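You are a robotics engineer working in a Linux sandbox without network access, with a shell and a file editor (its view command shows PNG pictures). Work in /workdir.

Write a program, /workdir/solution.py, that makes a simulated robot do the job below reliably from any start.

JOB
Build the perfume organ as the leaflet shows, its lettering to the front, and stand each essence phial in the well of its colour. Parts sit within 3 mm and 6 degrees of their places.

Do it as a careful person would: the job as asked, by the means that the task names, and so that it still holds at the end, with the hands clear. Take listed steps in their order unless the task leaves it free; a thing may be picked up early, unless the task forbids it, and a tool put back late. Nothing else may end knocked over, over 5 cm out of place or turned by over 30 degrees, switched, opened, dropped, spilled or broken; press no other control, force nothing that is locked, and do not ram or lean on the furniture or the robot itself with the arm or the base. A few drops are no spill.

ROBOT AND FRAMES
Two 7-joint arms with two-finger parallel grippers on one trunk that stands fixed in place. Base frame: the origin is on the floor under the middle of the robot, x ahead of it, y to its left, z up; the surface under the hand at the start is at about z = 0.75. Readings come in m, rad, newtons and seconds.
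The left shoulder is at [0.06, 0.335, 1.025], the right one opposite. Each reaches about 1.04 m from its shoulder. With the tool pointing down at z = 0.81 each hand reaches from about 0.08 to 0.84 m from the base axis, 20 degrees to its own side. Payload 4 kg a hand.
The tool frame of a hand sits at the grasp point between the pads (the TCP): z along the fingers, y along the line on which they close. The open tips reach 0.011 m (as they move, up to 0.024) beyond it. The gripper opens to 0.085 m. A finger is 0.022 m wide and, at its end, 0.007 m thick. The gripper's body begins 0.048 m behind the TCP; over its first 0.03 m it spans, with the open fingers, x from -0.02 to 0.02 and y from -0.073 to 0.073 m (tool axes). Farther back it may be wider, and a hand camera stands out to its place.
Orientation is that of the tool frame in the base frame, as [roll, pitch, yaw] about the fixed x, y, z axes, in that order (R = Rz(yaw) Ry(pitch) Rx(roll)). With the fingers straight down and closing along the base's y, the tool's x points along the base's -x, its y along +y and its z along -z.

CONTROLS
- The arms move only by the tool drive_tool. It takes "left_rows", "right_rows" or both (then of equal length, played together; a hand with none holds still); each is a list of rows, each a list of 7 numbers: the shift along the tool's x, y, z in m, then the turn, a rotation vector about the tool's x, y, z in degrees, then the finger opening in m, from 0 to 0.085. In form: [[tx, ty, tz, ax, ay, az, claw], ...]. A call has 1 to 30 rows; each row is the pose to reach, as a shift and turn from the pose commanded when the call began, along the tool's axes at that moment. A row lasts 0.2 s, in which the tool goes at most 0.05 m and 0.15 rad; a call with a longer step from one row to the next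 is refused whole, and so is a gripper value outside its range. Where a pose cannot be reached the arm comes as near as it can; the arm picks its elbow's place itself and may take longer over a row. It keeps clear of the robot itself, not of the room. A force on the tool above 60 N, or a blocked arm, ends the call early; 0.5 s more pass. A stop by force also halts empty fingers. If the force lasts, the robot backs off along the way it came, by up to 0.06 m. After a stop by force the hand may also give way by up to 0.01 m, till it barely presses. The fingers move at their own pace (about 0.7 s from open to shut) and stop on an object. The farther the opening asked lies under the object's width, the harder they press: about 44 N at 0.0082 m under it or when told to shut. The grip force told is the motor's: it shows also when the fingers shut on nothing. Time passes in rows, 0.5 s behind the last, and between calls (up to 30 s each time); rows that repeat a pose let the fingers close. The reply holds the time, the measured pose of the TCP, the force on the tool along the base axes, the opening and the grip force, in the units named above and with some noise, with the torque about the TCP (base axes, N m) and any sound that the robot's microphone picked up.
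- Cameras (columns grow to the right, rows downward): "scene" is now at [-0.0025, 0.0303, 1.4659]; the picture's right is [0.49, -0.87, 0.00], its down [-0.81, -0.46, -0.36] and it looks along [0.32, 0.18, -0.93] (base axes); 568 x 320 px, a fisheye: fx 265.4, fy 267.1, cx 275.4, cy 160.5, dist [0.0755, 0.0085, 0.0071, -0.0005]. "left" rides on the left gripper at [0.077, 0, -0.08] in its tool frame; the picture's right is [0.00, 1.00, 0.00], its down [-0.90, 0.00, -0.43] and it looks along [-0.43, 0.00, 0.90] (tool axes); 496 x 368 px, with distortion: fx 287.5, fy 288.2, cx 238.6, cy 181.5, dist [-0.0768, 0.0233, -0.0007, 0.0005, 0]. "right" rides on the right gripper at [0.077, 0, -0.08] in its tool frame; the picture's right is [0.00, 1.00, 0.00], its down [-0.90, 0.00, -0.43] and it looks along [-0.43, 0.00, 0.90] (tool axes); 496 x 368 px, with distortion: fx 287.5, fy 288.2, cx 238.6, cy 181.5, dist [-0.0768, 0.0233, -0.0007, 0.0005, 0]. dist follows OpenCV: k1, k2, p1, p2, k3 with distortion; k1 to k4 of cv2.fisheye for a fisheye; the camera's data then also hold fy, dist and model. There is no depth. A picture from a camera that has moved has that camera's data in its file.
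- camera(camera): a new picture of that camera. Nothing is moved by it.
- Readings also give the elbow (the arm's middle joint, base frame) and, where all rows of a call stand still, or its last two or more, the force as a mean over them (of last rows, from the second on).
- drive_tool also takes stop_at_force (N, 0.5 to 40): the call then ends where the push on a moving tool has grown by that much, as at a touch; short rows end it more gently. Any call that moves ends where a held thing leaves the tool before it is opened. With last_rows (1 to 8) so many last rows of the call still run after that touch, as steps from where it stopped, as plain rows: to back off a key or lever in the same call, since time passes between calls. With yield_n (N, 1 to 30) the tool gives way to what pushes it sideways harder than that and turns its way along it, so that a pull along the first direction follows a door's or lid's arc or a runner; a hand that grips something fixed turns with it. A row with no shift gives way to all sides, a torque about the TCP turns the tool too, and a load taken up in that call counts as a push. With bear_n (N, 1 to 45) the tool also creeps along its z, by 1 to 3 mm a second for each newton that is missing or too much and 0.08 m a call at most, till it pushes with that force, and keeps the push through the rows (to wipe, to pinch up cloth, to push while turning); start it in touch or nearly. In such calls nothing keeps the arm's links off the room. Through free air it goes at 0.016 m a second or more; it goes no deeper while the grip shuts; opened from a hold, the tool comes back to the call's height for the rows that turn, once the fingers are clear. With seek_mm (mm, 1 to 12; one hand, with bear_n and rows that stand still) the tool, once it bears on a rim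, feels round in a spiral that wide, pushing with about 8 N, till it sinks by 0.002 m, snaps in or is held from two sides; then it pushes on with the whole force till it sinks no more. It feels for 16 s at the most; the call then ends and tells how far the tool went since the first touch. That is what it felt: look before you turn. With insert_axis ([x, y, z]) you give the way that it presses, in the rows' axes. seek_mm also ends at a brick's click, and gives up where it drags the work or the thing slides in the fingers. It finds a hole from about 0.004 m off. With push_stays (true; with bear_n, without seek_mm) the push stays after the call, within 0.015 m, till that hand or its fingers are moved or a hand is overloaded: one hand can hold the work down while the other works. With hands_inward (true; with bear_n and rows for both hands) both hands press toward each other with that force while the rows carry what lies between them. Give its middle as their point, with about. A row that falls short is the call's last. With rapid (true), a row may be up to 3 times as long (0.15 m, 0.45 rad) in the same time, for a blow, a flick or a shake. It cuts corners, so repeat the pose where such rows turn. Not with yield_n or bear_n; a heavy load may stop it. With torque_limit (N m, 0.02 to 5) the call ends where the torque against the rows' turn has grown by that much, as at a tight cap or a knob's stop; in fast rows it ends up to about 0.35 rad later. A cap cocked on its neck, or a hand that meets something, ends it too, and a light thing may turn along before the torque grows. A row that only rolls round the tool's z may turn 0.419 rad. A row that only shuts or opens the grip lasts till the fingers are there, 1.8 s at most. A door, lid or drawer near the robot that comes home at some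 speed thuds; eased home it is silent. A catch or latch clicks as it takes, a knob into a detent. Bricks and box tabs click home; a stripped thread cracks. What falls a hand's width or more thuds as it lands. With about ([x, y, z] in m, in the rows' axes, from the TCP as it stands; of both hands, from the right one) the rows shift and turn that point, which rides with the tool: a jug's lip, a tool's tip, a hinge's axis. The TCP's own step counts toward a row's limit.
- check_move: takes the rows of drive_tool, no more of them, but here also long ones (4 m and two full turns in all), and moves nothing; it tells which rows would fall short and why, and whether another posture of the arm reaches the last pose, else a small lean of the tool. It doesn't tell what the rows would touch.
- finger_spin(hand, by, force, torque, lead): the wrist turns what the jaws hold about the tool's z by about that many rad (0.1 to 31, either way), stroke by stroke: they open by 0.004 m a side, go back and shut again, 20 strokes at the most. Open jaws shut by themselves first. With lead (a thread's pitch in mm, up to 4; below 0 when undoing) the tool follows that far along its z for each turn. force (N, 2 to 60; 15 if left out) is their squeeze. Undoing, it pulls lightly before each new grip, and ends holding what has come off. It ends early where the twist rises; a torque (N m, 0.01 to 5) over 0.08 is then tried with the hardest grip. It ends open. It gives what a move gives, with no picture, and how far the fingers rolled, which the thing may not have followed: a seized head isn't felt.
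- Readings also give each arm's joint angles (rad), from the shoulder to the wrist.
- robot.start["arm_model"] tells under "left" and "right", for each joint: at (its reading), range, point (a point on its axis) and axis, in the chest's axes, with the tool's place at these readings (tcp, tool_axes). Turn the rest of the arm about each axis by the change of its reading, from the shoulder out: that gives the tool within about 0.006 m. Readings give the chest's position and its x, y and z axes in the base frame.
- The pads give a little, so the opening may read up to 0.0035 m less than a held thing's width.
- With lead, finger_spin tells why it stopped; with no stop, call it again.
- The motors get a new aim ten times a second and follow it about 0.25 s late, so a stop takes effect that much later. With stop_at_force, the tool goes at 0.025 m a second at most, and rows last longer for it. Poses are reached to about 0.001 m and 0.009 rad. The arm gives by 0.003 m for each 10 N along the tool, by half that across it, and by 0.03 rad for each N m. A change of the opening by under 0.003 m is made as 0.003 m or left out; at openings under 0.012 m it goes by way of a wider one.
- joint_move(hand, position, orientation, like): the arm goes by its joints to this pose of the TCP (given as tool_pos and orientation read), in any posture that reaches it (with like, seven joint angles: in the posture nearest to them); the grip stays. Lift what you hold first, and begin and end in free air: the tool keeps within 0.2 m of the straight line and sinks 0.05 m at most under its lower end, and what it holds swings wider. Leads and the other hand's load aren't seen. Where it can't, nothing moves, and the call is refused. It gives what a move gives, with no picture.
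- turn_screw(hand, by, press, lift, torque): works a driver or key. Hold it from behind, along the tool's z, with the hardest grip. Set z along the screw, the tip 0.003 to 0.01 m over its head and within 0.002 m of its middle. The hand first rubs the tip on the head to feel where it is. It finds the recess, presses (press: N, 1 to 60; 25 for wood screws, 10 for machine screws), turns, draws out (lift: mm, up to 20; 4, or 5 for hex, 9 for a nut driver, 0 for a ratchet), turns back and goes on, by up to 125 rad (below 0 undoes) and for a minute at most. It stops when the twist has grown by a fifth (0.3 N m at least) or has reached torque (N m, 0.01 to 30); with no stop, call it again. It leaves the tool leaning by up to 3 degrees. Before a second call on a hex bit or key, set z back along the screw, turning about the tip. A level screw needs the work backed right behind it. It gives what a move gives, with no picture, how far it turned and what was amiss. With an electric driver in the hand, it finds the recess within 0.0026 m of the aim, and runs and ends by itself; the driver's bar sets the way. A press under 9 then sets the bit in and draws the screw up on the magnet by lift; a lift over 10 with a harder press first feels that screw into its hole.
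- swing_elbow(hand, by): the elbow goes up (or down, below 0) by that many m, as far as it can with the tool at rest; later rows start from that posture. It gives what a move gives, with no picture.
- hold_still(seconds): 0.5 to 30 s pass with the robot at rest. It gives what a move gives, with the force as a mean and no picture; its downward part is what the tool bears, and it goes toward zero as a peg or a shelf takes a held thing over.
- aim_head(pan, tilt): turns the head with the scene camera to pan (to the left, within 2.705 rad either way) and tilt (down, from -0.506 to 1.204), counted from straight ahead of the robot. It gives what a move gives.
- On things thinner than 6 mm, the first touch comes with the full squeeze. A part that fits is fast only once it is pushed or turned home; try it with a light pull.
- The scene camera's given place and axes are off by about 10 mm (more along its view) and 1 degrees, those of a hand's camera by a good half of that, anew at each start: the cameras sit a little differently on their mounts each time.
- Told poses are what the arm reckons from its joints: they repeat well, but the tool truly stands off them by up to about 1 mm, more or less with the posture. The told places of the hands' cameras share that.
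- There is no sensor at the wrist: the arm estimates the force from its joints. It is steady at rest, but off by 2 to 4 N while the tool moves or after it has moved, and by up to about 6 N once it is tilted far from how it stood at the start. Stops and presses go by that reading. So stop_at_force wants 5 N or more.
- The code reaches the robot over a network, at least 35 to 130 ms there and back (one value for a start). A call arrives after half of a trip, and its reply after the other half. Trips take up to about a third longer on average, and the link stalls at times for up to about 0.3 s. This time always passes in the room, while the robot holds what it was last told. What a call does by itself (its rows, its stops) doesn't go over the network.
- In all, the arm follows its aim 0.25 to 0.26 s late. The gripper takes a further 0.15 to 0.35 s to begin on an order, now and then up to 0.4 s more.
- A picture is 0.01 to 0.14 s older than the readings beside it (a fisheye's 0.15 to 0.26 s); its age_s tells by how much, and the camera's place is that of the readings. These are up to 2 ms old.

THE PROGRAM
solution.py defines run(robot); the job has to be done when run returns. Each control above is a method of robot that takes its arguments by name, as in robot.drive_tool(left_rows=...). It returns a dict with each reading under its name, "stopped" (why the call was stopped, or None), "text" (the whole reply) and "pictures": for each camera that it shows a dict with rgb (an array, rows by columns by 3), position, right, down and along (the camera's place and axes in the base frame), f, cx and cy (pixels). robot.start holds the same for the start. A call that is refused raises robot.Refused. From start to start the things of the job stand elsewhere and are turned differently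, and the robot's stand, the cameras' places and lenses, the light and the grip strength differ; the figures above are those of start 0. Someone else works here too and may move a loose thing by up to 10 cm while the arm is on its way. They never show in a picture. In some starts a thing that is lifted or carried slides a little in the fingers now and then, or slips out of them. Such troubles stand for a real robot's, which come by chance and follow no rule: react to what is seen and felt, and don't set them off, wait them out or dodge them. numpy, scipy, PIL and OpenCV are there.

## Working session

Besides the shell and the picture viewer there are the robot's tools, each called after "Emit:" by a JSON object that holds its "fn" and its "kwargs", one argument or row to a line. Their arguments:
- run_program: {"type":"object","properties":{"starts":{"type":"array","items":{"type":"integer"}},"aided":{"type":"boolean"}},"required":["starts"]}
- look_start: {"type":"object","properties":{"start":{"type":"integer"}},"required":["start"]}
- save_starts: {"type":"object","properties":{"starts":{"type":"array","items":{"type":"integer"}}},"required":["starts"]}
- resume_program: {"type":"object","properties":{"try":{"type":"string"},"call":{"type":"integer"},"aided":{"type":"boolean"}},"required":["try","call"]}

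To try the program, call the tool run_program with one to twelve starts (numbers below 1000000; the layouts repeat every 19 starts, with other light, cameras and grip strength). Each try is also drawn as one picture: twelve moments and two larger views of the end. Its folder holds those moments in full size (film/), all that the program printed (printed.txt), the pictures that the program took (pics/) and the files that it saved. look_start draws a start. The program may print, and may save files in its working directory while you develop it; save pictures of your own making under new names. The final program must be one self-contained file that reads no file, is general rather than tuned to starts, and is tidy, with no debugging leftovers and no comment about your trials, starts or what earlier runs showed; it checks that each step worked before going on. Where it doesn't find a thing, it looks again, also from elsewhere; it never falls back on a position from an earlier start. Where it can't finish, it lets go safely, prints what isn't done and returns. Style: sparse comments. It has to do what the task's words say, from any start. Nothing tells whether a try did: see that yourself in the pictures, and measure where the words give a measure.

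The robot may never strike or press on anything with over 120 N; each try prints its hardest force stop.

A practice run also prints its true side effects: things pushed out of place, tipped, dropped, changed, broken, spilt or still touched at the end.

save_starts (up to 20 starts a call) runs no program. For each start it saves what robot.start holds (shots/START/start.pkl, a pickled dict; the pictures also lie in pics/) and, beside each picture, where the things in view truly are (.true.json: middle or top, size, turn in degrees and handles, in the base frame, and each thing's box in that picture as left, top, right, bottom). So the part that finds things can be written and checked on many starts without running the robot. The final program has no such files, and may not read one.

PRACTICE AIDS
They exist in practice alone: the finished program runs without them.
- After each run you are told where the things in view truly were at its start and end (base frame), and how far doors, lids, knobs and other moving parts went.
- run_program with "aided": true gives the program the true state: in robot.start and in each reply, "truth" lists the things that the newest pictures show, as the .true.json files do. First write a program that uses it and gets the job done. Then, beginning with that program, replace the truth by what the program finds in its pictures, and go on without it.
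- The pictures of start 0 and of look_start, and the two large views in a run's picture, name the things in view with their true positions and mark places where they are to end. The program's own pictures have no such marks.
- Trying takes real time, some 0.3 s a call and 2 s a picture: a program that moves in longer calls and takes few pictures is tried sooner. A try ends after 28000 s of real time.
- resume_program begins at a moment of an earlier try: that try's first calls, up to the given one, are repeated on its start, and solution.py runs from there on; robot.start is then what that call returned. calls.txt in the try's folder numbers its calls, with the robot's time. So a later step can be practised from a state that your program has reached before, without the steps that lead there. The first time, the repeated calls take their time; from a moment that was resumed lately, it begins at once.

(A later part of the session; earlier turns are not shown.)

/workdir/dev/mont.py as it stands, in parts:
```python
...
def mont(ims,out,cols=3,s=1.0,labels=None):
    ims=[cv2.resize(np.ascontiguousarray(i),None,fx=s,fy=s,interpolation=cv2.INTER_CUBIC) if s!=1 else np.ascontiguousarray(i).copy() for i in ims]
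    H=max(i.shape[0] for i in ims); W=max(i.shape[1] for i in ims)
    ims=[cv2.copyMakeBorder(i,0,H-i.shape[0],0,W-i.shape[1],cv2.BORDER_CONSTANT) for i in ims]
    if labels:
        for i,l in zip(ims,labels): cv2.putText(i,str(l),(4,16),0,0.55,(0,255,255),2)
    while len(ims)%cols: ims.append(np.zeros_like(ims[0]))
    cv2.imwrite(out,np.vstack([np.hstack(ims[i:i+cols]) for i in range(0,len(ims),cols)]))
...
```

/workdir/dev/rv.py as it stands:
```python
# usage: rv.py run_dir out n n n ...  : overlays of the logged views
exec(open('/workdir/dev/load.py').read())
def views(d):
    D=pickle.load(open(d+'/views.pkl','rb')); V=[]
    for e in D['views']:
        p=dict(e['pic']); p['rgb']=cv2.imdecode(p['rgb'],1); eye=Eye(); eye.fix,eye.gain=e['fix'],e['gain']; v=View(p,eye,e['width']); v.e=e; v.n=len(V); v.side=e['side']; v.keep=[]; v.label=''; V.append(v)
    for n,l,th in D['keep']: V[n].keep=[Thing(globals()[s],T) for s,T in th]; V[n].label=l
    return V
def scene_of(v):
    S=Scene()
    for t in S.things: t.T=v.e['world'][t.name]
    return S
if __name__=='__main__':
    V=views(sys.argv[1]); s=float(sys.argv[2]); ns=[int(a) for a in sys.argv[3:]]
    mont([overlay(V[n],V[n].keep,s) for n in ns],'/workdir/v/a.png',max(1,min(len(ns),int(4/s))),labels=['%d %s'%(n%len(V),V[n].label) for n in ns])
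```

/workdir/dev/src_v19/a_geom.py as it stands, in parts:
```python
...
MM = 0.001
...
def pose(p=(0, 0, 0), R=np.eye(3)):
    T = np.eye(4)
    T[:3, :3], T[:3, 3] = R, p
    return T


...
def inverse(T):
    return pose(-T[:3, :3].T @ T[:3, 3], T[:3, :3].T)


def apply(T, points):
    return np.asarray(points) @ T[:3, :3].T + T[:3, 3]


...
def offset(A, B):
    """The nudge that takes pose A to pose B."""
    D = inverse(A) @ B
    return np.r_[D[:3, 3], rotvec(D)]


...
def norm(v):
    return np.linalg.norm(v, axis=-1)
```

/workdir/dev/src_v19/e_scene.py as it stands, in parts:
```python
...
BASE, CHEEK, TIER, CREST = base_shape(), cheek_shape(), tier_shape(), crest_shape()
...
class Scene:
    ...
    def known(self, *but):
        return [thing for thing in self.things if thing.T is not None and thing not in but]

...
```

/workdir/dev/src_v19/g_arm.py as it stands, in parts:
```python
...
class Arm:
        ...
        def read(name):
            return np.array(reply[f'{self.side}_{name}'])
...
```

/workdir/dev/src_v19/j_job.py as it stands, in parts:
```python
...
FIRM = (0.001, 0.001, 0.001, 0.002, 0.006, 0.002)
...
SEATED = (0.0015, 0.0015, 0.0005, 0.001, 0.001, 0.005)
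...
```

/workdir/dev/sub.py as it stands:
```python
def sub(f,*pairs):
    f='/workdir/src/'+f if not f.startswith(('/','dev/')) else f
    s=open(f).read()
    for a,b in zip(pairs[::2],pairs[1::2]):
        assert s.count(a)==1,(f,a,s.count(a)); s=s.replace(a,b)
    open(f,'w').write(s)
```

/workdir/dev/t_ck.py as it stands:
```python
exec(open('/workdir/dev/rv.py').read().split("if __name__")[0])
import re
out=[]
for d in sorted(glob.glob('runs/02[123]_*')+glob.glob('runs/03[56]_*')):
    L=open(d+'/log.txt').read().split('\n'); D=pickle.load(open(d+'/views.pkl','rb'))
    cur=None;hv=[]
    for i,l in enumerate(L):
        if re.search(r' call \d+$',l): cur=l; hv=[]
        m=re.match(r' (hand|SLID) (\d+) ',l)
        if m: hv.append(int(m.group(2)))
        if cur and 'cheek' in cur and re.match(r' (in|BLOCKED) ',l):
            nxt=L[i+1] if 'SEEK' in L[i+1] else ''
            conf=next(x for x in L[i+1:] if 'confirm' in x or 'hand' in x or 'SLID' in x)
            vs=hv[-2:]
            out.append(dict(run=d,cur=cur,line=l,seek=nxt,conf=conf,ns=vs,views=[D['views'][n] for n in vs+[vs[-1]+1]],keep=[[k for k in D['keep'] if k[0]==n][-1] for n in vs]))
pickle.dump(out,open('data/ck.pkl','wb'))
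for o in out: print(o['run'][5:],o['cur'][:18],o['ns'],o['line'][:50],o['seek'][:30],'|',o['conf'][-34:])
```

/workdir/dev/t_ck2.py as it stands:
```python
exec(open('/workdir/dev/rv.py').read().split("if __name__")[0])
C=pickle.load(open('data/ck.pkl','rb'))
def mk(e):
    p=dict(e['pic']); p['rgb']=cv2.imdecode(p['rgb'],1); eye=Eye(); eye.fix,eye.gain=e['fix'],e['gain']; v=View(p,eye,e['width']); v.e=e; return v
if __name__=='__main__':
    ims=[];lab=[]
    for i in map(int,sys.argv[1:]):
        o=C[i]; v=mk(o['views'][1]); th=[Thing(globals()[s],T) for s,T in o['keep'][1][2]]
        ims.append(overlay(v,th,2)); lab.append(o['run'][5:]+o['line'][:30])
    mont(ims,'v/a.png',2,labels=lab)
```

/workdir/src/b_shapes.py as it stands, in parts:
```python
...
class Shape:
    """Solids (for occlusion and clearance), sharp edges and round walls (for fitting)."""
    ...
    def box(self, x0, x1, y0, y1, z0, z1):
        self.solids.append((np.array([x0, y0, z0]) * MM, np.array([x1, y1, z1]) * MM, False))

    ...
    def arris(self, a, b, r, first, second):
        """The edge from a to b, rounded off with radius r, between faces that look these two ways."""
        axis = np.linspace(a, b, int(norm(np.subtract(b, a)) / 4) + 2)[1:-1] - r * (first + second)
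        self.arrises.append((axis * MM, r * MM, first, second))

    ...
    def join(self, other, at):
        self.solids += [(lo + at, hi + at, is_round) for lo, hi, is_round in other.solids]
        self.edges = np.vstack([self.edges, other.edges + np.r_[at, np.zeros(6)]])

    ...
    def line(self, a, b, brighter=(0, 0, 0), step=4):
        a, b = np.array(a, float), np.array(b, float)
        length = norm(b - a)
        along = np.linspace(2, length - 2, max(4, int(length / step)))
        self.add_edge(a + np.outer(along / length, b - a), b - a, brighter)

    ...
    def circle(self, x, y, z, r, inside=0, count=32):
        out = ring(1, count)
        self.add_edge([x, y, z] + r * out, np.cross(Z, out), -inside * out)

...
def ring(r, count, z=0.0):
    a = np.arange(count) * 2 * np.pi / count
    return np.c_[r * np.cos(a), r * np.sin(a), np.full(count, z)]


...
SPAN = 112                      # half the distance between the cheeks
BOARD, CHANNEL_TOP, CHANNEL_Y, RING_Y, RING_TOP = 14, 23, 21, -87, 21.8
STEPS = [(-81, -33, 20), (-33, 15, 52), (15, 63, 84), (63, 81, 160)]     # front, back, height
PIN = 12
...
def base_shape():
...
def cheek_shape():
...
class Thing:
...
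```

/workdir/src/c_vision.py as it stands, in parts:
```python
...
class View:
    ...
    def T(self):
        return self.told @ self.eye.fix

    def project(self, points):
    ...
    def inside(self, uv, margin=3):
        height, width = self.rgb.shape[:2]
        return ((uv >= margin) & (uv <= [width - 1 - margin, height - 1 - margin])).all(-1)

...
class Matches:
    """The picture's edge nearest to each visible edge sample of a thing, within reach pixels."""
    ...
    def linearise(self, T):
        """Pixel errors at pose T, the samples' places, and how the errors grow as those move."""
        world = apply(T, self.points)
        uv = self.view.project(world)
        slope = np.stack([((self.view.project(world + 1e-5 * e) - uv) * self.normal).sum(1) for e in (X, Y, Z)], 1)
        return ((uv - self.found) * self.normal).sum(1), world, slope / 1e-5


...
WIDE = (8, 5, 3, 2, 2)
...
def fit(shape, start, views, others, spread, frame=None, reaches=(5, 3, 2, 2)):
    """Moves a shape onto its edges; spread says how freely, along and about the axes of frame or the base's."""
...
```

View /workdir/v/a.png

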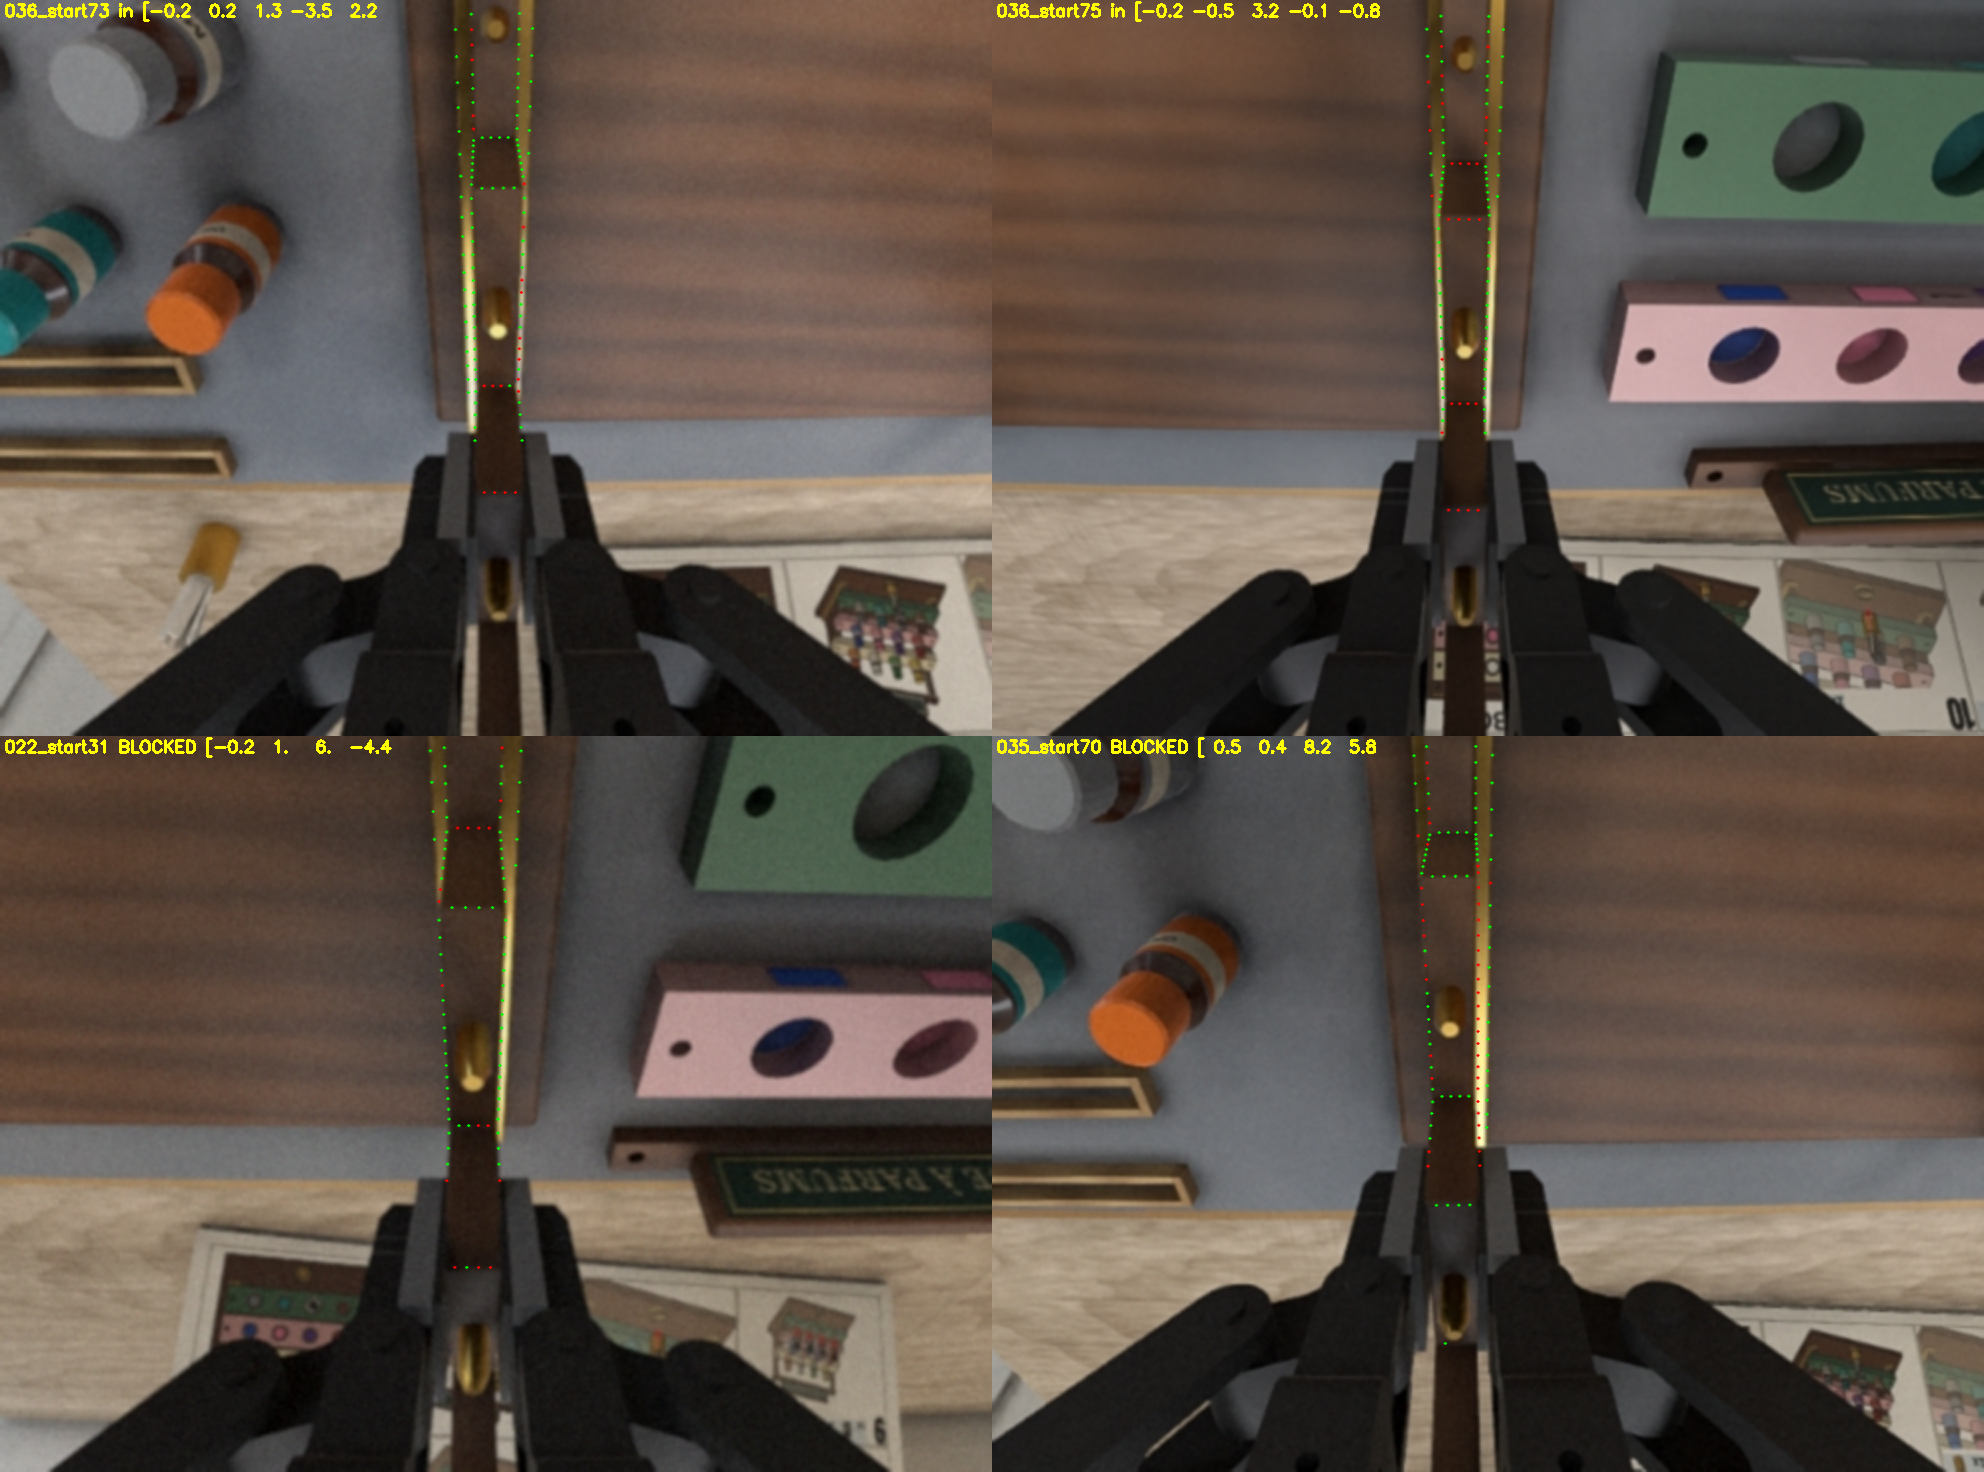

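```bash
cd /workdir; cat > dev/t_board.py <<'E'
exec(open('/workdir/dev/rv.py').read().split("if __name__")[0])
rows=[]
for d in sorted(glob.glob('runs/03[56]_*')+glob.glob('runs/023_*')):
    V=views(d)
    k=next((v.n for v in V if v.keep),None)
    if k is None: continue
    S=scene_of(V[k]); 
    for v in V[:k]:
        last=[u for u in V[k:] if u.side==v.side]
        if not last: continue
        v.eye.fix=last[0].eye.fix
        if norm(v.T[:3,3]-S.base.T[:3,3])>0.33: continue
        f=fit(BASE,S.base.T,[v],S.known(S.base),(0.002,0.002,0.002,0.002,0.002,0.004))
        if f.support<0.85 or f.count<150: continue
        eye=apply(inverse(f.T),v.T[:3,3])
        for name,n,h in (('back',Y,110),('front',-Y,110),('right',X,135),('left',-X,135)):
            t=np.cross(Z,n); s=Shape(360,0); s.box(-130,130,-105,105,0,1)
            s.line(n*h+14*Z-100*t,n*h+14*Z+100*t)
            m=Matches(v,Thing(s,f.T),S.known(S.base),4)
            if len(m.points)<15: continue
            e,w,sl=m.linearise(f.T); sl=sl@f.T[:3,:3]
            dn=-e/(sl@n)*1000
            ang=np.degrees(np.arctan2(eye@n-h*MM,eye[2]-14*MM))
            rows.append((name,ang,np.median(dn),np.median(abs(dn-np.median(dn))),m.weight.mean(),len(dn)))
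pickle.dump(rows,open('data/board.pkl','wb'))
for name in ('back','front','right','left'):
    R=np.array([r[1:] for r in rows if r[0]==name])
    for a in range(-60,40,10):
        r=R[(R[:,0]>=a)&(R[:,0]<a+10)]
        if len(r): print(name,a,len(r),'dn %.2f +- %.2f  mad %.2f w %.2f'%(np.median(r[:,1]),r[:,1].std(),r[:,2].mean(),r[:,3].mean()))
E
python3 dev/t_board.py
```

```text
back -50 30 dn -1.19 +- 0.28  mad 0.12 w 0.99
back -40 10 dn -1.02 +- 0.23  mad 0.11 w 0.98
back -30 48 dn -0.64 +- 0.15  mad 0.12 w 0.97
back -20 2 dn -0.59 +- 0.09  mad 0.10 w 1.00
back -10 30 dn -0.51 +- 0.39  mad 0.11 w 0.94
front -50 30 dn -1.39 +- 0.17  mad 0.23 w 1.00
front -40 50 dn -1.01 +- 0.40  mad 0.17 w 0.98
front -30 7 dn -0.92 +- 0.16  mad 0.12 w 1.00
front -20 7 dn -0.52 +- 0.10  mad 0.07 w 0.96
front -10 26 dn -0.43 +- 0.10  mad 0.08 w 0.95
right -60 1 dn -2.95 +- 0.00  mad 0.13 w 0.96
right -50 39 dn -2.05 +- 1.00  mad 0.33 w 0.99
right -40 34 dn -1.49 +- 0.18  mad 0.11 w 0.99
right -30 16 dn -1.11 +- 0.07  mad 0.08 w 1.00
right -20 7 dn -0.54 +- 0.13  mad 0.12 w 0.94
left -60 2 dn -1.34 +- 0.10  mad 0.50 w 1.00
left -50 36 dn -1.37 +- 0.93  mad 0.23 w 1.00
left -40 36 dn -1.25 +- 0.14  mad 0.08 w 1.00
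left -30 16 dn -0.99 +- 0.07  mad 0.10 w 1.00
left -20 11 dn -0.55 +- 0.07  mad 0.04 w 0.99
```

```bash
cd /workdir; cat > dev/t_pin.py <<'E'
exec(open('/workdir/dev/t_ck2.py').read().split("if __name__=='__main__':\n    ims")[0])
ims=[]
for i in (40,41,15,30,16,20):
    o=C[i]
    for j in (1,2):
        v=mk(o['views'][j]); 
        if j==1: T=o['keep'][1][2][0][1]
        else:
            T=next(t for n,t in o['views'][2]['world'].items() if n==' '.join(o['cur'].split()[:2]))
        for front,back,top in STEPS[:3]:
            c=np.array([0,(front+back)/2,top]); uv=v.project(apply(T,(c+6*Z)*MM))
            if not v.inside(uv[None],14)[0]: continue
            s=6; M=np.array([[s,0,120-s*uv[0]],[0,s,150-s*uv[1]]]); im=cv2.warpAffine(np.uint8(np.clip(bgr(v)*1.6,0,255)),M,(240,300),flags=cv2.INTER_CUBIC)
            for r,z in ((1.7,12),(3,0)):
                for p in v.project(apply(T,(ring(r,12,z)+c)*MM)): cv2.circle(im,tuple(int(x) for x in M@np.r_[p,1]),1,(0,255,0),-1)
            ims.append(im)
mont(ims[:32],'v/a.png',8)
E
python3 dev/t_pin.py
```

```text
(no output)
```

View /workdir/v/a.png

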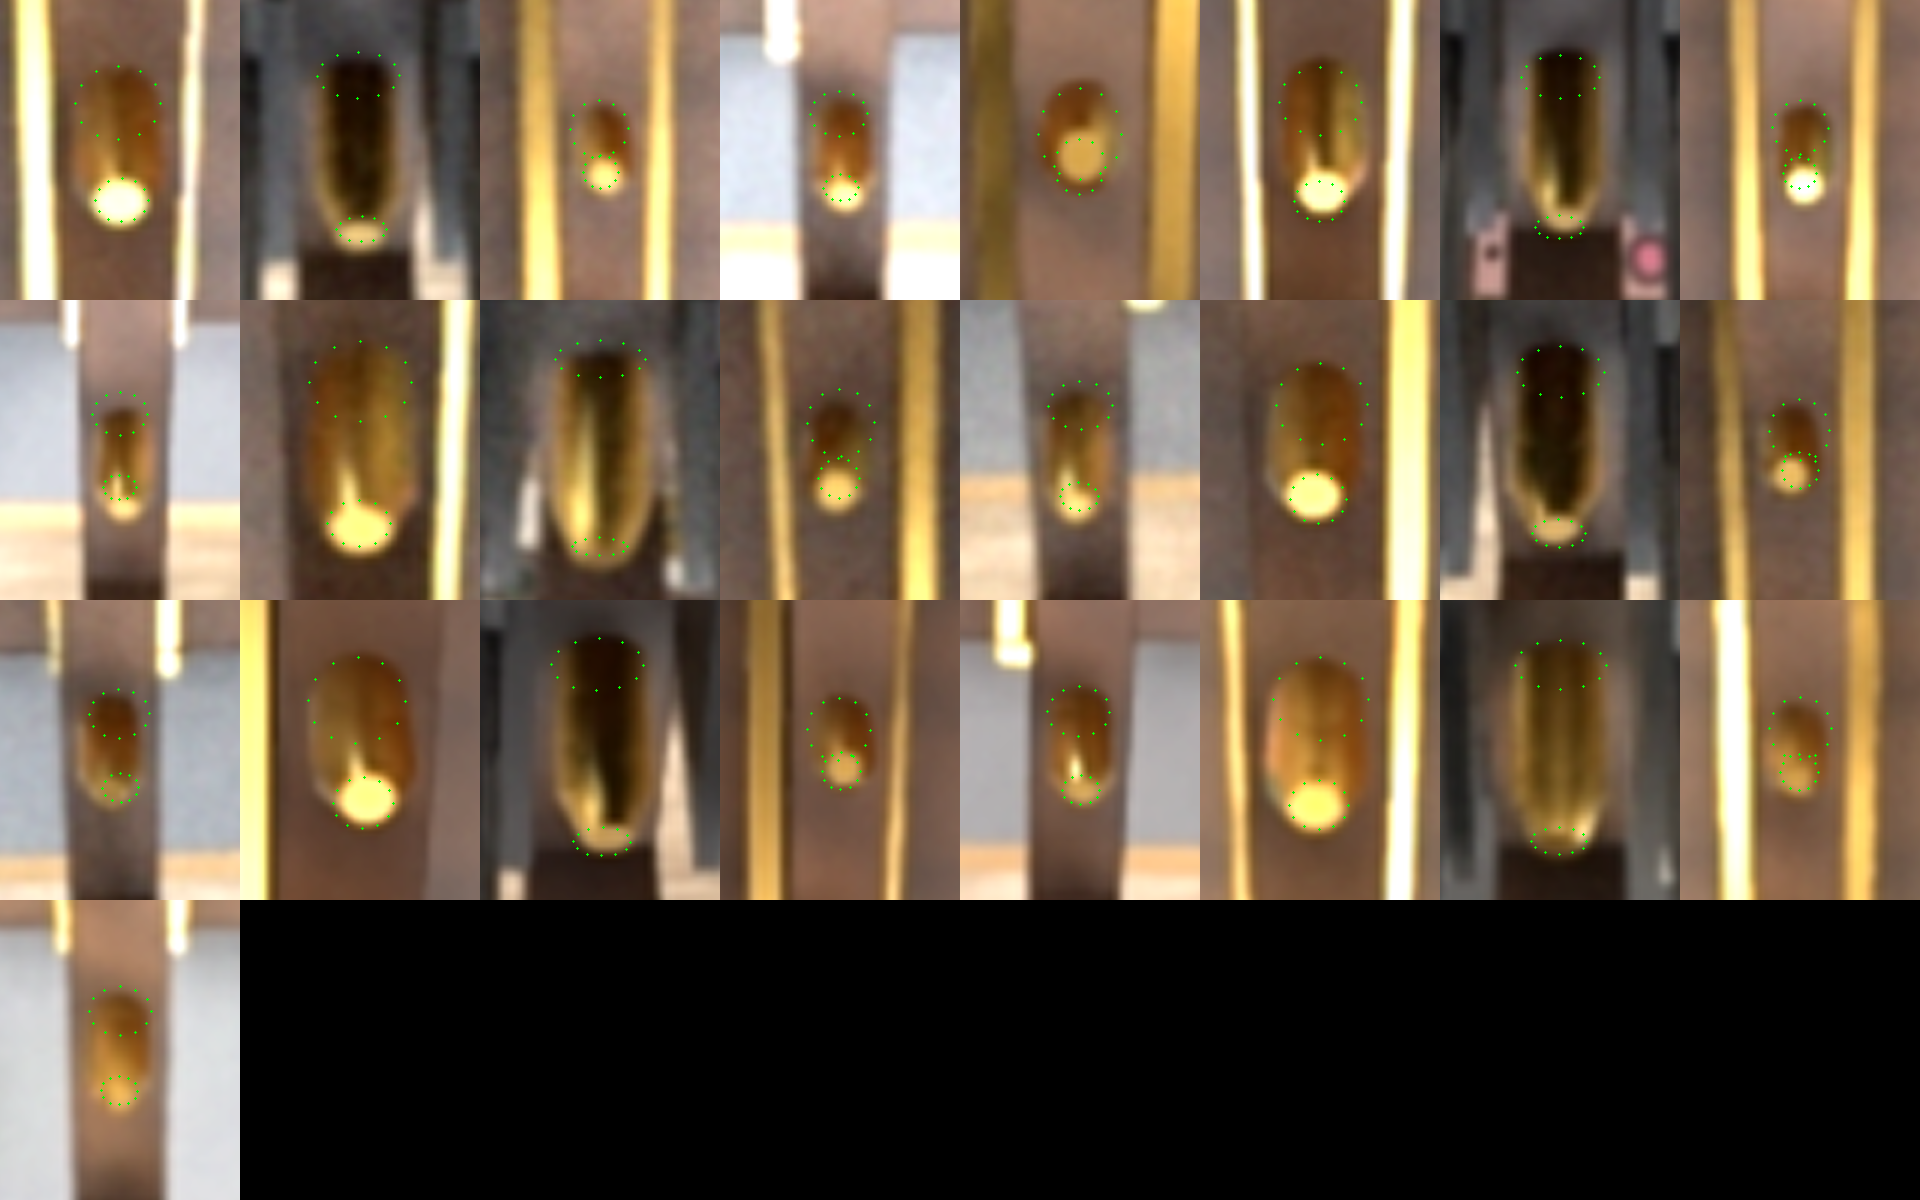

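```bash
cd /workdir; sed -i 's/views=\[D\[.views.\]\[n\] for n in vs+\[vs\[-1\]+1\]\]/views=[D["views"][n] for n in vs+[vs[-1]+1]],pre=[D["views"][n] for n in range(vs[0]-3,vs[0])]/; s/^for o in out: print.*//' dev/t_ck.py; python3 dev/t_ck.py; cat > dev/t_ck3.py <<'E'
exec(open('/workdir/dev/t_ck2.py').read().split("if __name__=='__main__':\n    ims")[0])
import re
def cheek2(pins=True):
    s=cheek_shape()
    for front,back,top in STEPS:
        if pins: s.circle(0,(front+back)/2,top+PIN,1.75,1,16)
    return s
def base2(board=True):
    s=base_shape()
    if board:
        for n,h,l in ((Y,109.85,130),(-Y,109.85,130),(X,134.7,105),(-X,134.7,105)):
            t=np.cross(Z,n); s.arris(n*h+14*Z-l*t,n*h+14*Z+l*t,2,n,Z)
    return s
def evalu(o,CK,BS):
    name=' '.join(o['cur'].split()[:2]); seat=pose(np.array([-SPAN if 'left' in name else SPAN,CHANNEL_Y,BOARD])*MM)
    vs=[mk(e) for e in o['views'][:2]]
    hold_old=inverse(vs[1].tool)@o['keep'][1][2][0][1]; base_old=o['keep'][1][2][1][1]
    tool=base_old@seat@inverse(hold_old)
    hold=vs[0].e['grip']; base=vs[0].e['world']['base']
    if np.linalg.norm(offset(hold,hold_old)[:3])>0.002: hold=hold_old
    for v in vs:
        S=scene_of(v); p=next(t for t in S.things if t.name==name)
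        f=fit(CK,v.tool@hold,[v],S.known(p),FIRM,v.tool,WIDE); hold=inverse(v.tool)@f.T; p.T=f.T
        g=fit(BS,base,[v],S.known(S.base),SEATED); base=g.T
    return offset(base@seat,tool@hold)*1000,f,g
if __name__=='__main__':
    for o in C:
        res=[evalu(o,cheek2(a),base2(b)) for a,b in ((0,0),(1,0),(1,1))]
        x=re.findall(r'-?[\d.]+',o['line'])[:3]
        print(o['run'][5:].ljust(13),o['line'][1:3],x[1].rjust(5),x[2].rjust(5),' | '.join('%5.2f %5.2f %5.2f p%5.1f'%(*r[0][:3],r[0][3]) for r in res),'%.2f %.2f %d'%(res[2][1].support,res[2][2].support,res[2][2].count))
E
python3 dev/t_ck3.py | sort -k2,2 -s
```

```text
021_start25   BL  -0.2    8. -0.01 -0.29  0.63 p  0.0 | -0.02 -0.22  0.47 p  1.0 | -0.02 -0.22  0.47 p  1.0 0.80 1.00 12
021_start26   BL   0.2   7.5  0.00 -0.20  0.18 p -0.0 |  0.00 -0.18  0.15 p -0.1 |  0.00 -0.18  0.15 p -0.1 0.91 0.90 10
021_start26   BL  -0.1   9.6 -0.01 -0.18  0.18 p -0.0 | -0.03  0.03 -0.06 p  1.3 | -0.03  0.03 -0.06 p  1.3 0.87 1.00 15
022_start28   BL  -0.8   7.7 -0.01 -0.14  0.27 p  0.0 |  0.01 -0.50  0.73 p -2.5 |  0.01 -0.50  0.73 p -2.5 0.76 0.99 26
022_start28   BL   1.1   5.4  0.00 -0.68  0.18 p -0.0 |  0.02 -1.17  0.77 p -3.2 |  0.02 -1.17  0.77 p -3.2 0.74 0.98 24
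022_start29   BL   0.6   7.1 -0.02 -0.00 -0.37 p -0.0 |  0.00  0.22 -0.53 p  0.5 |  0.00  0.22 -0.53 p  0.5 0.83 1.00 15
022_start31   BL    1.    6. -0.04  0.29 -0.36 p -0.0 | -0.04  0.04  0.45 p  1.0 | -0.04  0.04  0.45 p  1.0 0.83 1.00 9
023_start58   BL  -0.5   7.5  0.00 -0.04  0.29 p  0.0 |  0.03  0.20 -0.55 p  0.3 |  0.03  0.20 -0.55 p  0.3 0.80 0.89 9
023_start59   BL   1.3   4.2 -0.02  0.50  0.59 p  0.0 | -0.02  0.47  0.92 p  1.4 | -0.02  0.47  0.92 p  1.4 0.85 0.97 7
023_start59   BL   0.8   7.3  0.03  0.46  0.60 p  0.0 |  0.03  0.50  0.64 p  0.7 |  0.03  0.50  0.64 p  0.7 0.84 1.00 6
035_start70   BL   0.4   8.2  0.00 -0.00  0.04 p -0.0 |  0.01  0.13 -0.23 p  2.0 |  0.01  0.13 -0.23 p  2.0 0.74 1.00 24
036_start99   BL    1.   8.6  0.01 -0.70  0.56 p -0.0 |  0.01 -0.57  0.28 p  1.3 |  0.01 -0.57  0.28 p  1.3 0.71 1.00 18
021_start23   in  -0.1    1. -0.00  0.08  0.33 p  0.0 |  0.01 -0.39  0.43 p -5.3 |  0.01 -0.39  0.43 p -5.3 0.91 0.97 13
021_start23   in  -0.2   0.5  0.03  0.07  0.27 p -0.0 |  0.03 -0.32  0.42 p -4.2 |  0.03 -0.32  0.42 p -4.2 0.91 0.98 12
021_start25   in  -0.3   0.6  0.02 -0.34  0.57 p -0.0 |  0.02 -0.25  0.44 p  1.6 |  0.02 -0.25  0.44 p  1.6 0.79 1.00 12
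021_start27   in   -0.   0.8 -0.02 -0.11  0.56 p  0.0 | -0.03 -0.08  0.45 p -0.3 | -0.03 -0.08  0.45 p -0.3 0.84 1.00 24
021_start27   in   0.1   1.1  0.00 -0.12  0.42 p -1.6 |  0.01 -0.25  0.31 p -2.7 |  0.01 -0.25  0.31 p -2.7 0.87 1.00 27
022_start27   in    0.   0.7 -0.00 -0.15  0.55 p  0.0 | -0.01 -0.10  0.52 p  0.6 | -0.01 -0.10  0.52 p  0.6 0.84 1.00 26
022_start27   in   0.3   1.1 -0.01 -0.09  0.54 p  0.0 | -0.02 -0.32  0.40 p -3.3 | -0.02 -0.32  0.40 p -3.3 0.83 1.00 26
022_start28   in   -0.   1.3  0.04  0.31 -0.75 p  0.7 |  0.06  0.54 -0.93 p  3.0 |  0.06  0.54 -0.93 p  3.0 0.74 1.00 25
022_start29   in   0.2   0.7 -0.00 -0.00  0.36 p  0.0 | -0.01  0.16  0.22 p  1.7 | -0.01  0.16  0.22 p  1.7 0.85 1.00 23
022_start31   in  -0.2   1.1  0.00 -0.23  0.35 p  0.0 | -0.01 -0.19  0.31 p  1.1 | -0.01 -0.19  0.31 p  1.1 0.69 1.00 22
023_start57   in   0.1   0.8  0.01 -0.24  0.47 p  0.0 |  0.03  0.13 -0.11 p  2.5 |  0.03  0.13 -0.11 p  2.5 0.77 1.00 24
023_start57   in   0.4   0.7  0.02 -0.27  0.47 p  0.0 |  0.03 -0.09  0.17 p  1.0 |  0.03 -0.09  0.17 p  1.0 0.80 1.00 24
023_start58   in   0.5   0.6  0.02 -0.05  0.29 p  0.0 |  0.01 -0.03  0.00 p -1.5 |  0.01 -0.03  0.00 p -1.5 0.89 1.00 9
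023_start60   in  -0.1   1.1 -0.02 -0.03  0.82 p  0.0 | -0.01 -0.27  0.84 p -0.3 | -0.01 -0.27  0.84 p -0.3 0.82 1.00 27
023_start60   in   0.7  -1.2 -0.01  0.17  0.77 p  0.6 | -0.01  0.18  0.83 p  1.4 | -0.01  0.18  0.83 p  1.4 0.87 1.00 23
023_start62   in  -0.2    1.  0.01 -0.30  0.37 p  0.0 |  0.00 -0.25  0.26 p -0.3 |  0.00 -0.25  0.26 p -0.3 0.82 1.00 9
023_start62   in   0.2   0.8  0.02 -0.27  0.36 p  0.0 |  0.01 -0.24  0.27 p  0.1 |  0.01 -0.24  0.27 p  0.1 0.78 1.00 9
023_start68   in   -0.   0.6  0.01  0.21  0.45 p  0.0 | -0.04  0.08  0.28 p  2.2 | -0.04  0.08  0.28 p  2.2 0.68 1.00 6
023_start68   in   0.4   0.7 -0.02  0.22  0.46 p  0.0 | -0.01  0.36  0.29 p  0.6 | -0.01  0.36  0.29 p  0.6 0.74 1.00 19
035_start70   in   0.4   1.2  0.00  0.07  0.05 p  0.0 |  0.01  0.09 -0.09 p  0.2 |  0.01  0.09 -0.09 p  0.2 0.83 1.00 24
035_start71   in   -0.   0.5 -0.03 -0.20  0.91 p  0.0 | -0.06 -0.21  0.95 p -0.0 | -0.06 -0.21  0.95 p -0.0 0.77 1.00 21
035_start71   in   0.1   1.5 -0.01 -0.08  0.95 p  0.0 | -0.03 -0.55  0.82 p  1.0 | -0.03 -0.55  0.82 p  1.0 0.72 1.00 26
035_start72   in  -0.4   0.4 -0.02  0.26  0.45 p  0.0 | -0.02  0.15  0.34 p -2.7 | -0.02  0.15  0.34 p -2.7 0.86 1.00 25
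035_start72   in  -0.6   1.2 -0.01  0.25  0.46 p -0.0 | -0.07  0.29  0.26 p  0.1 | -0.07  0.29  0.26 p  0.1 0.87 1.00 24
035_start74   in   -0.    1.  0.02  0.02  0.45 p  0.0 |  0.04  0.10  0.25 p -0.2 |  0.04  0.10  0.25 p -0.2 0.80 0.99 27
035_start74   in   -0.   1.5  0.00  0.01  0.45 p  0.0 |  0.01  0.07  0.11 p -2.1 |  0.01  0.07  0.11 p -2.1 0.87 1.00 28
036_start73   in   0.1    1. -0.01 -0.29  0.83 p  0.0 | -0.00 -0.15  0.62 p  0.6 | -0.00 -0.15  0.62 p  0.6 0.88 0.98 27
036_start73   in   0.2   1.3  0.00 -0.19  0.82 p  0.0 |  0.01  0.04  0.46 p  1.5 |  0.01  0.04  0.46 p  1.5 0.92 0.98 26
036_start75   in  -0.5   3.2 -0.01 -0.79 -0.07 p -1.0 | -0.01 -0.73 -0.23 p -1.9 | -0.01 -0.73 -0.23 p -1.9 0.94 0.94 16
036_start75   in  -0.4  -0.6 -0.09 -0.22  0.66 p -2.6 | -0.12 -0.25  0.92 p -2.5 | -0.12 -0.25  0.92 p -2.5 0.85 0.98 20
036_start75   in  -0.3    1. -0.02  0.06 -0.04 p -4.4 |  0.01 -0.06 -0.17 p -6.5 |  0.01 -0.06 -0.17 p -6.5 0.87 0.99 26
036_start75   in   3.9   0.7 -0.02  0.59  0.33 p -0.0 | -0.03 -0.04  1.39 p -3.0 | -0.03 -0.04  1.39 p -3.0 0.89 1.00 12
036_start75   in   0.1   2.6 -0.02 -0.77 -0.03 p -1.1 | -0.03 -1.93  0.81 p-10.8 | -0.03 -1.93  0.81 p-10.8 0.86 0.93 15
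036_start91   in  -0.3   0.4 -0.02 -0.06  1.04 p -0.0 | -0.02 -0.09  0.98 p -1.2 | -0.02 -0.09  0.98 p -1.2 0.85 1.00 26
036_start91   in  -0.2   1.3  0.01 -0.05  0.91 p -4.0 |  0.01 -0.11  0.70 p -5.7 |  0.01 -0.11  0.70 p -5.7 0.87 1.00 28
036_start97   in  -0.4   0.5  0.00 -0.56  0.45 p  0.0 | -0.00 -0.52  0.37 p  0.2 | -0.00 -0.52  0.37 p  0.2 0.86 1.00 10
036_start97   in   0.3   0.7 -0.01 -0.53  0.44 p  0.0 | -0.01 -0.52  0.26 p -0.8 | -0.01 -0.52  0.26 p -0.8 0.91 1.00 10
036_start99   in   0.2  -0.2  0.02 -0.63  0.60 p  0.0 |  0.01 -0.75  1.13 p  0.8 |  0.01 -0.75  1.13 p  0.8 0.73 1.00 24
036_start101  BL  -0.7   6.7  0.00 -0.08  0.40 p -0.2 |  0.04 -0.01  0.29 p  0.6 |  0.04 -0.01  0.29 p  0.6 0.65 0.91 27
036_start101  in  -0.5   1.1  0.02  0.58  0.48 p -0.0 |  0.03  0.70  0.38 p  1.5 |  0.03  0.70  0.38 p  1.5 0.73 1.00 21
```

```bash
cd /workdir; python3 - <<'E'
exec(open('/workdir/dev/sub.py').read())
sub('dev/t_ck3.py',"    if board:\n","    if board:\n        s.solids[0]=(np.array([-134,-109,0])*MM,np.array([134,109,14])*MM,False)\n",
"((0,0),(1,0),(1,1))","((1,0),(1,1))","res[2][1].support,res[2][2].support,res[2][2].count","res[1][1].support,res[1][2].support,res[1][2].count")
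E
python3 dev/t_ck3.py | sort -k2,2 -s
```

```text
021_start25   BL  -0.2    8. -0.02 -0.22  0.47 p  1.0 |  0.12 -0.57  0.26 p  1.0 0.80 1.00 90
021_start26   BL   0.2   7.5  0.00 -0.18  0.15 p -0.1 |  0.07 -0.83 -0.07 p -0.2 0.91 0.99 87
021_start26   BL  -0.1   9.6 -0.03  0.03 -0.06 p  1.3 | -0.09 -0.35 -0.16 p  1.3 0.87 1.00 99
022_start28   BL  -0.8   7.7  0.01 -0.50  0.73 p -2.5 |  0.17 -1.36  0.24 p -2.6 0.76 0.98 105
022_start28   BL   1.1   5.4  0.02 -1.17  0.77 p -3.2 | -0.02 -1.20  0.65 p -3.2 0.74 0.92 107
022_start29   BL   0.6   7.1  0.00  0.22 -0.53 p  0.5 | -0.01 -0.10 -0.69 p  0.4 0.83 0.98 91
022_start31   BL    1.    6. -0.04  0.04  0.45 p  1.0 | -1.15 -0.66  0.51 p  1.1 0.83 0.80 83
023_start58   BL  -0.5   7.5  0.03  0.20 -0.55 p  0.3 |  0.00  0.03 -0.53 p  0.3 0.80 0.97 83
023_start59   BL   1.3   4.2 -0.02  0.47  0.92 p  1.4 |  0.33 -0.50  0.66 p  1.3 0.85 0.98 78
023_start59   BL   0.8   7.3  0.03  0.50  0.64 p  0.7 |  0.13 -1.38  0.57 p  0.6 0.84 0.95 81
035_start70   BL   0.4   8.2  0.01  0.13 -0.23 p  2.0 |  0.05  0.01 -0.10 p  2.0 0.74 0.99 102
036_start99   BL    1.   8.6  0.01 -0.57  0.28 p  1.3 | -0.00 -0.35  0.24 p  1.3 0.71 0.95 96
021_start23   in  -0.1    1.  0.01 -0.39  0.43 p -5.3 |  0.25 -1.34 -0.01 p -5.3 0.91 0.96 90
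021_start23   in  -0.2   0.5  0.03 -0.32  0.42 p -4.2 | -0.00 -0.89  0.31 p -4.2 0.91 1.00 93
021_start25   in  -0.3   0.6  0.02 -0.25  0.44 p  1.6 | -0.19 -0.13  0.26 p  1.6 0.79 0.99 95
021_start27   in   -0.   0.8 -0.03 -0.08  0.45 p -0.3 |  0.11 -0.64 -0.03 p -0.4 0.84 0.98 102
021_start27   in   0.1   1.1  0.01 -0.25  0.31 p -2.7 | -0.05 -1.04  0.14 p -2.7 0.87 0.99 112
022_start27   in    0.   0.7 -0.01 -0.10  0.52 p  0.6 |  0.13 -0.63 -0.04 p  0.5 0.84 1.00 103
022_start27   in   0.3   1.1 -0.02 -0.32  0.40 p -3.3 | -0.08 -1.66  0.15 p -3.3 0.83 0.98 107
022_start28   in   -0.   1.3  0.06  0.54 -0.93 p  3.0 |  0.15  0.24 -1.19 p  3.0 0.74 1.00 100
022_start29   in   0.2   0.7 -0.01  0.16  0.22 p  1.7 | -0.07 -0.56  0.10 p  1.7 0.85 0.99 99
022_start31   in  -0.2   1.1 -0.01 -0.19  0.31 p  1.1 | -0.00 -1.09  0.20 p  1.1 0.69 0.97 96
023_start57   in   0.1   0.8  0.03  0.13 -0.11 p  2.5 |  0.19 -0.07 -0.36 p  2.5 0.77 1.00 97
023_start57   in   0.4   0.7  0.03 -0.09  0.17 p  1.0 |  0.09 -0.58  0.32 p  1.0 0.80 0.97 104
023_start58   in   0.5   0.6  0.01 -0.03  0.00 p -1.5 | -0.14  0.05 -0.18 p -1.6 0.89 0.92 89
023_start60   in  -0.1   1.1 -0.01 -0.27  0.84 p -0.3 |  0.17 -1.42  0.40 p -0.4 0.82 1.00 105
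023_start60   in   0.7  -1.2 -0.01  0.18  0.83 p  1.4 | -0.05  0.12  0.68 p  1.4 0.87 1.00 101
023_start62   in  -0.2    1.  0.00 -0.25  0.26 p -0.3 |  0.15 -0.31  0.04 p -0.3 0.82 1.00 84
023_start62   in   0.2   0.8  0.01 -0.24  0.27 p  0.1 |  0.05  0.07  0.36 p  0.1 0.78 0.99 88
023_start68   in   -0.   0.6 -0.04  0.08  0.28 p  2.2 | -0.00  0.84  0.28 p  2.3 0.68 0.96 78
023_start68   in   0.4   0.7 -0.01  0.36  0.29 p  0.6 | -0.09  0.50  0.15 p  0.6 0.74 1.00 92
035_start70   in   0.4   1.2  0.01  0.09 -0.09 p  0.2 |  0.15 -0.40 -0.45 p  0.1 0.83 1.00 94
035_start71   in   -0.   0.5 -0.06 -0.21  0.95 p -0.0 |  0.07 -0.19  0.05 p -0.1 0.77 0.99 97
035_start71   in   0.1   1.5 -0.03 -0.55  0.82 p  1.0 | -0.16 -1.30  0.56 p  1.0 0.72 0.97 100
035_start72   in  -0.4   0.4 -0.02  0.15  0.34 p -2.7 |  0.08 -0.09  0.03 p -2.8 0.86 0.99 104
035_start72   in  -0.6   1.2 -0.07  0.29  0.26 p  0.1 | -0.13 -0.69  0.07 p  0.0 0.87 0.98 103
035_start74   in   -0.    1.  0.04  0.10  0.25 p -0.2 |  0.23 -0.06 -0.19 p -0.3 0.80 1.00 109
035_start74   in   -0.   1.5  0.01  0.07  0.11 p -2.1 | -0.02  0.00 -0.06 p -2.1 0.87 1.00 113
036_start73   in   0.1    1. -0.00 -0.15  0.62 p  0.6 |  0.21 -0.86  0.15 p  0.5 0.88 0.98 111
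036_start73   in   0.2   1.3  0.01  0.04  0.46 p  1.5 | -0.08 -0.94  0.25 p  1.5 0.92 0.98 106
036_start75   in  -0.5   3.2 -0.01 -0.73 -0.23 p -1.9 |  0.11 -0.58 -0.49 p -1.9 0.94 0.99 97
036_start75   in  -0.4  -0.6 -0.12 -0.25  0.92 p -2.5 | -0.07  0.05  0.99 p -2.5 0.85 1.00 112
036_start75   in  -0.3    1.  0.01 -0.06 -0.17 p -6.5 |  0.01 -0.22 -0.23 p -6.5 0.87 1.00 82
036_start75   in   3.9   0.7 -0.03 -0.04  1.39 p -3.0 |  0.05 -0.58  1.17 p -3.1 0.89 0.97 90
036_start75   in   0.1   2.6 -0.03 -1.93  0.81 p-10.8 |  0.18 -2.11  0.57 p-10.9 0.86 0.99 96
036_start91   in  -0.3   0.4 -0.02 -0.09  0.98 p -1.2 |  0.11 -0.96  0.52 p -1.3 0.85 1.00 103
036_start91   in  -0.2   1.3  0.01 -0.11  0.70 p -5.7 | -0.11 -0.81  0.42 p -5.7 0.87 1.00 112
036_start97   in  -0.4   0.5 -0.00 -0.52  0.37 p  0.2 |  0.27 -0.35  0.17 p  0.2 0.86 1.00 91
036_start97   in   0.3   0.7 -0.01 -0.52  0.26 p -0.8 |  0.02 -0.80  0.22 p -0.8 0.91 1.00 94
036_start99   in   0.2  -0.2  0.01 -0.75  1.13 p  0.8 |  0.14 -0.87  0.85 p  0.8 0.73 0.99 95
036_start101  BL  -0.7   6.7  0.04 -0.01  0.29 p  0.6 | -0.05 -0.17 -0.08 p  0.6 0.65 0.98 113
036_start101  in  -0.5   1.1  0.03  0.70  0.38 p  1.5 | -0.01  0.59  0.37 p  1.5 0.73 0.98 96
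```

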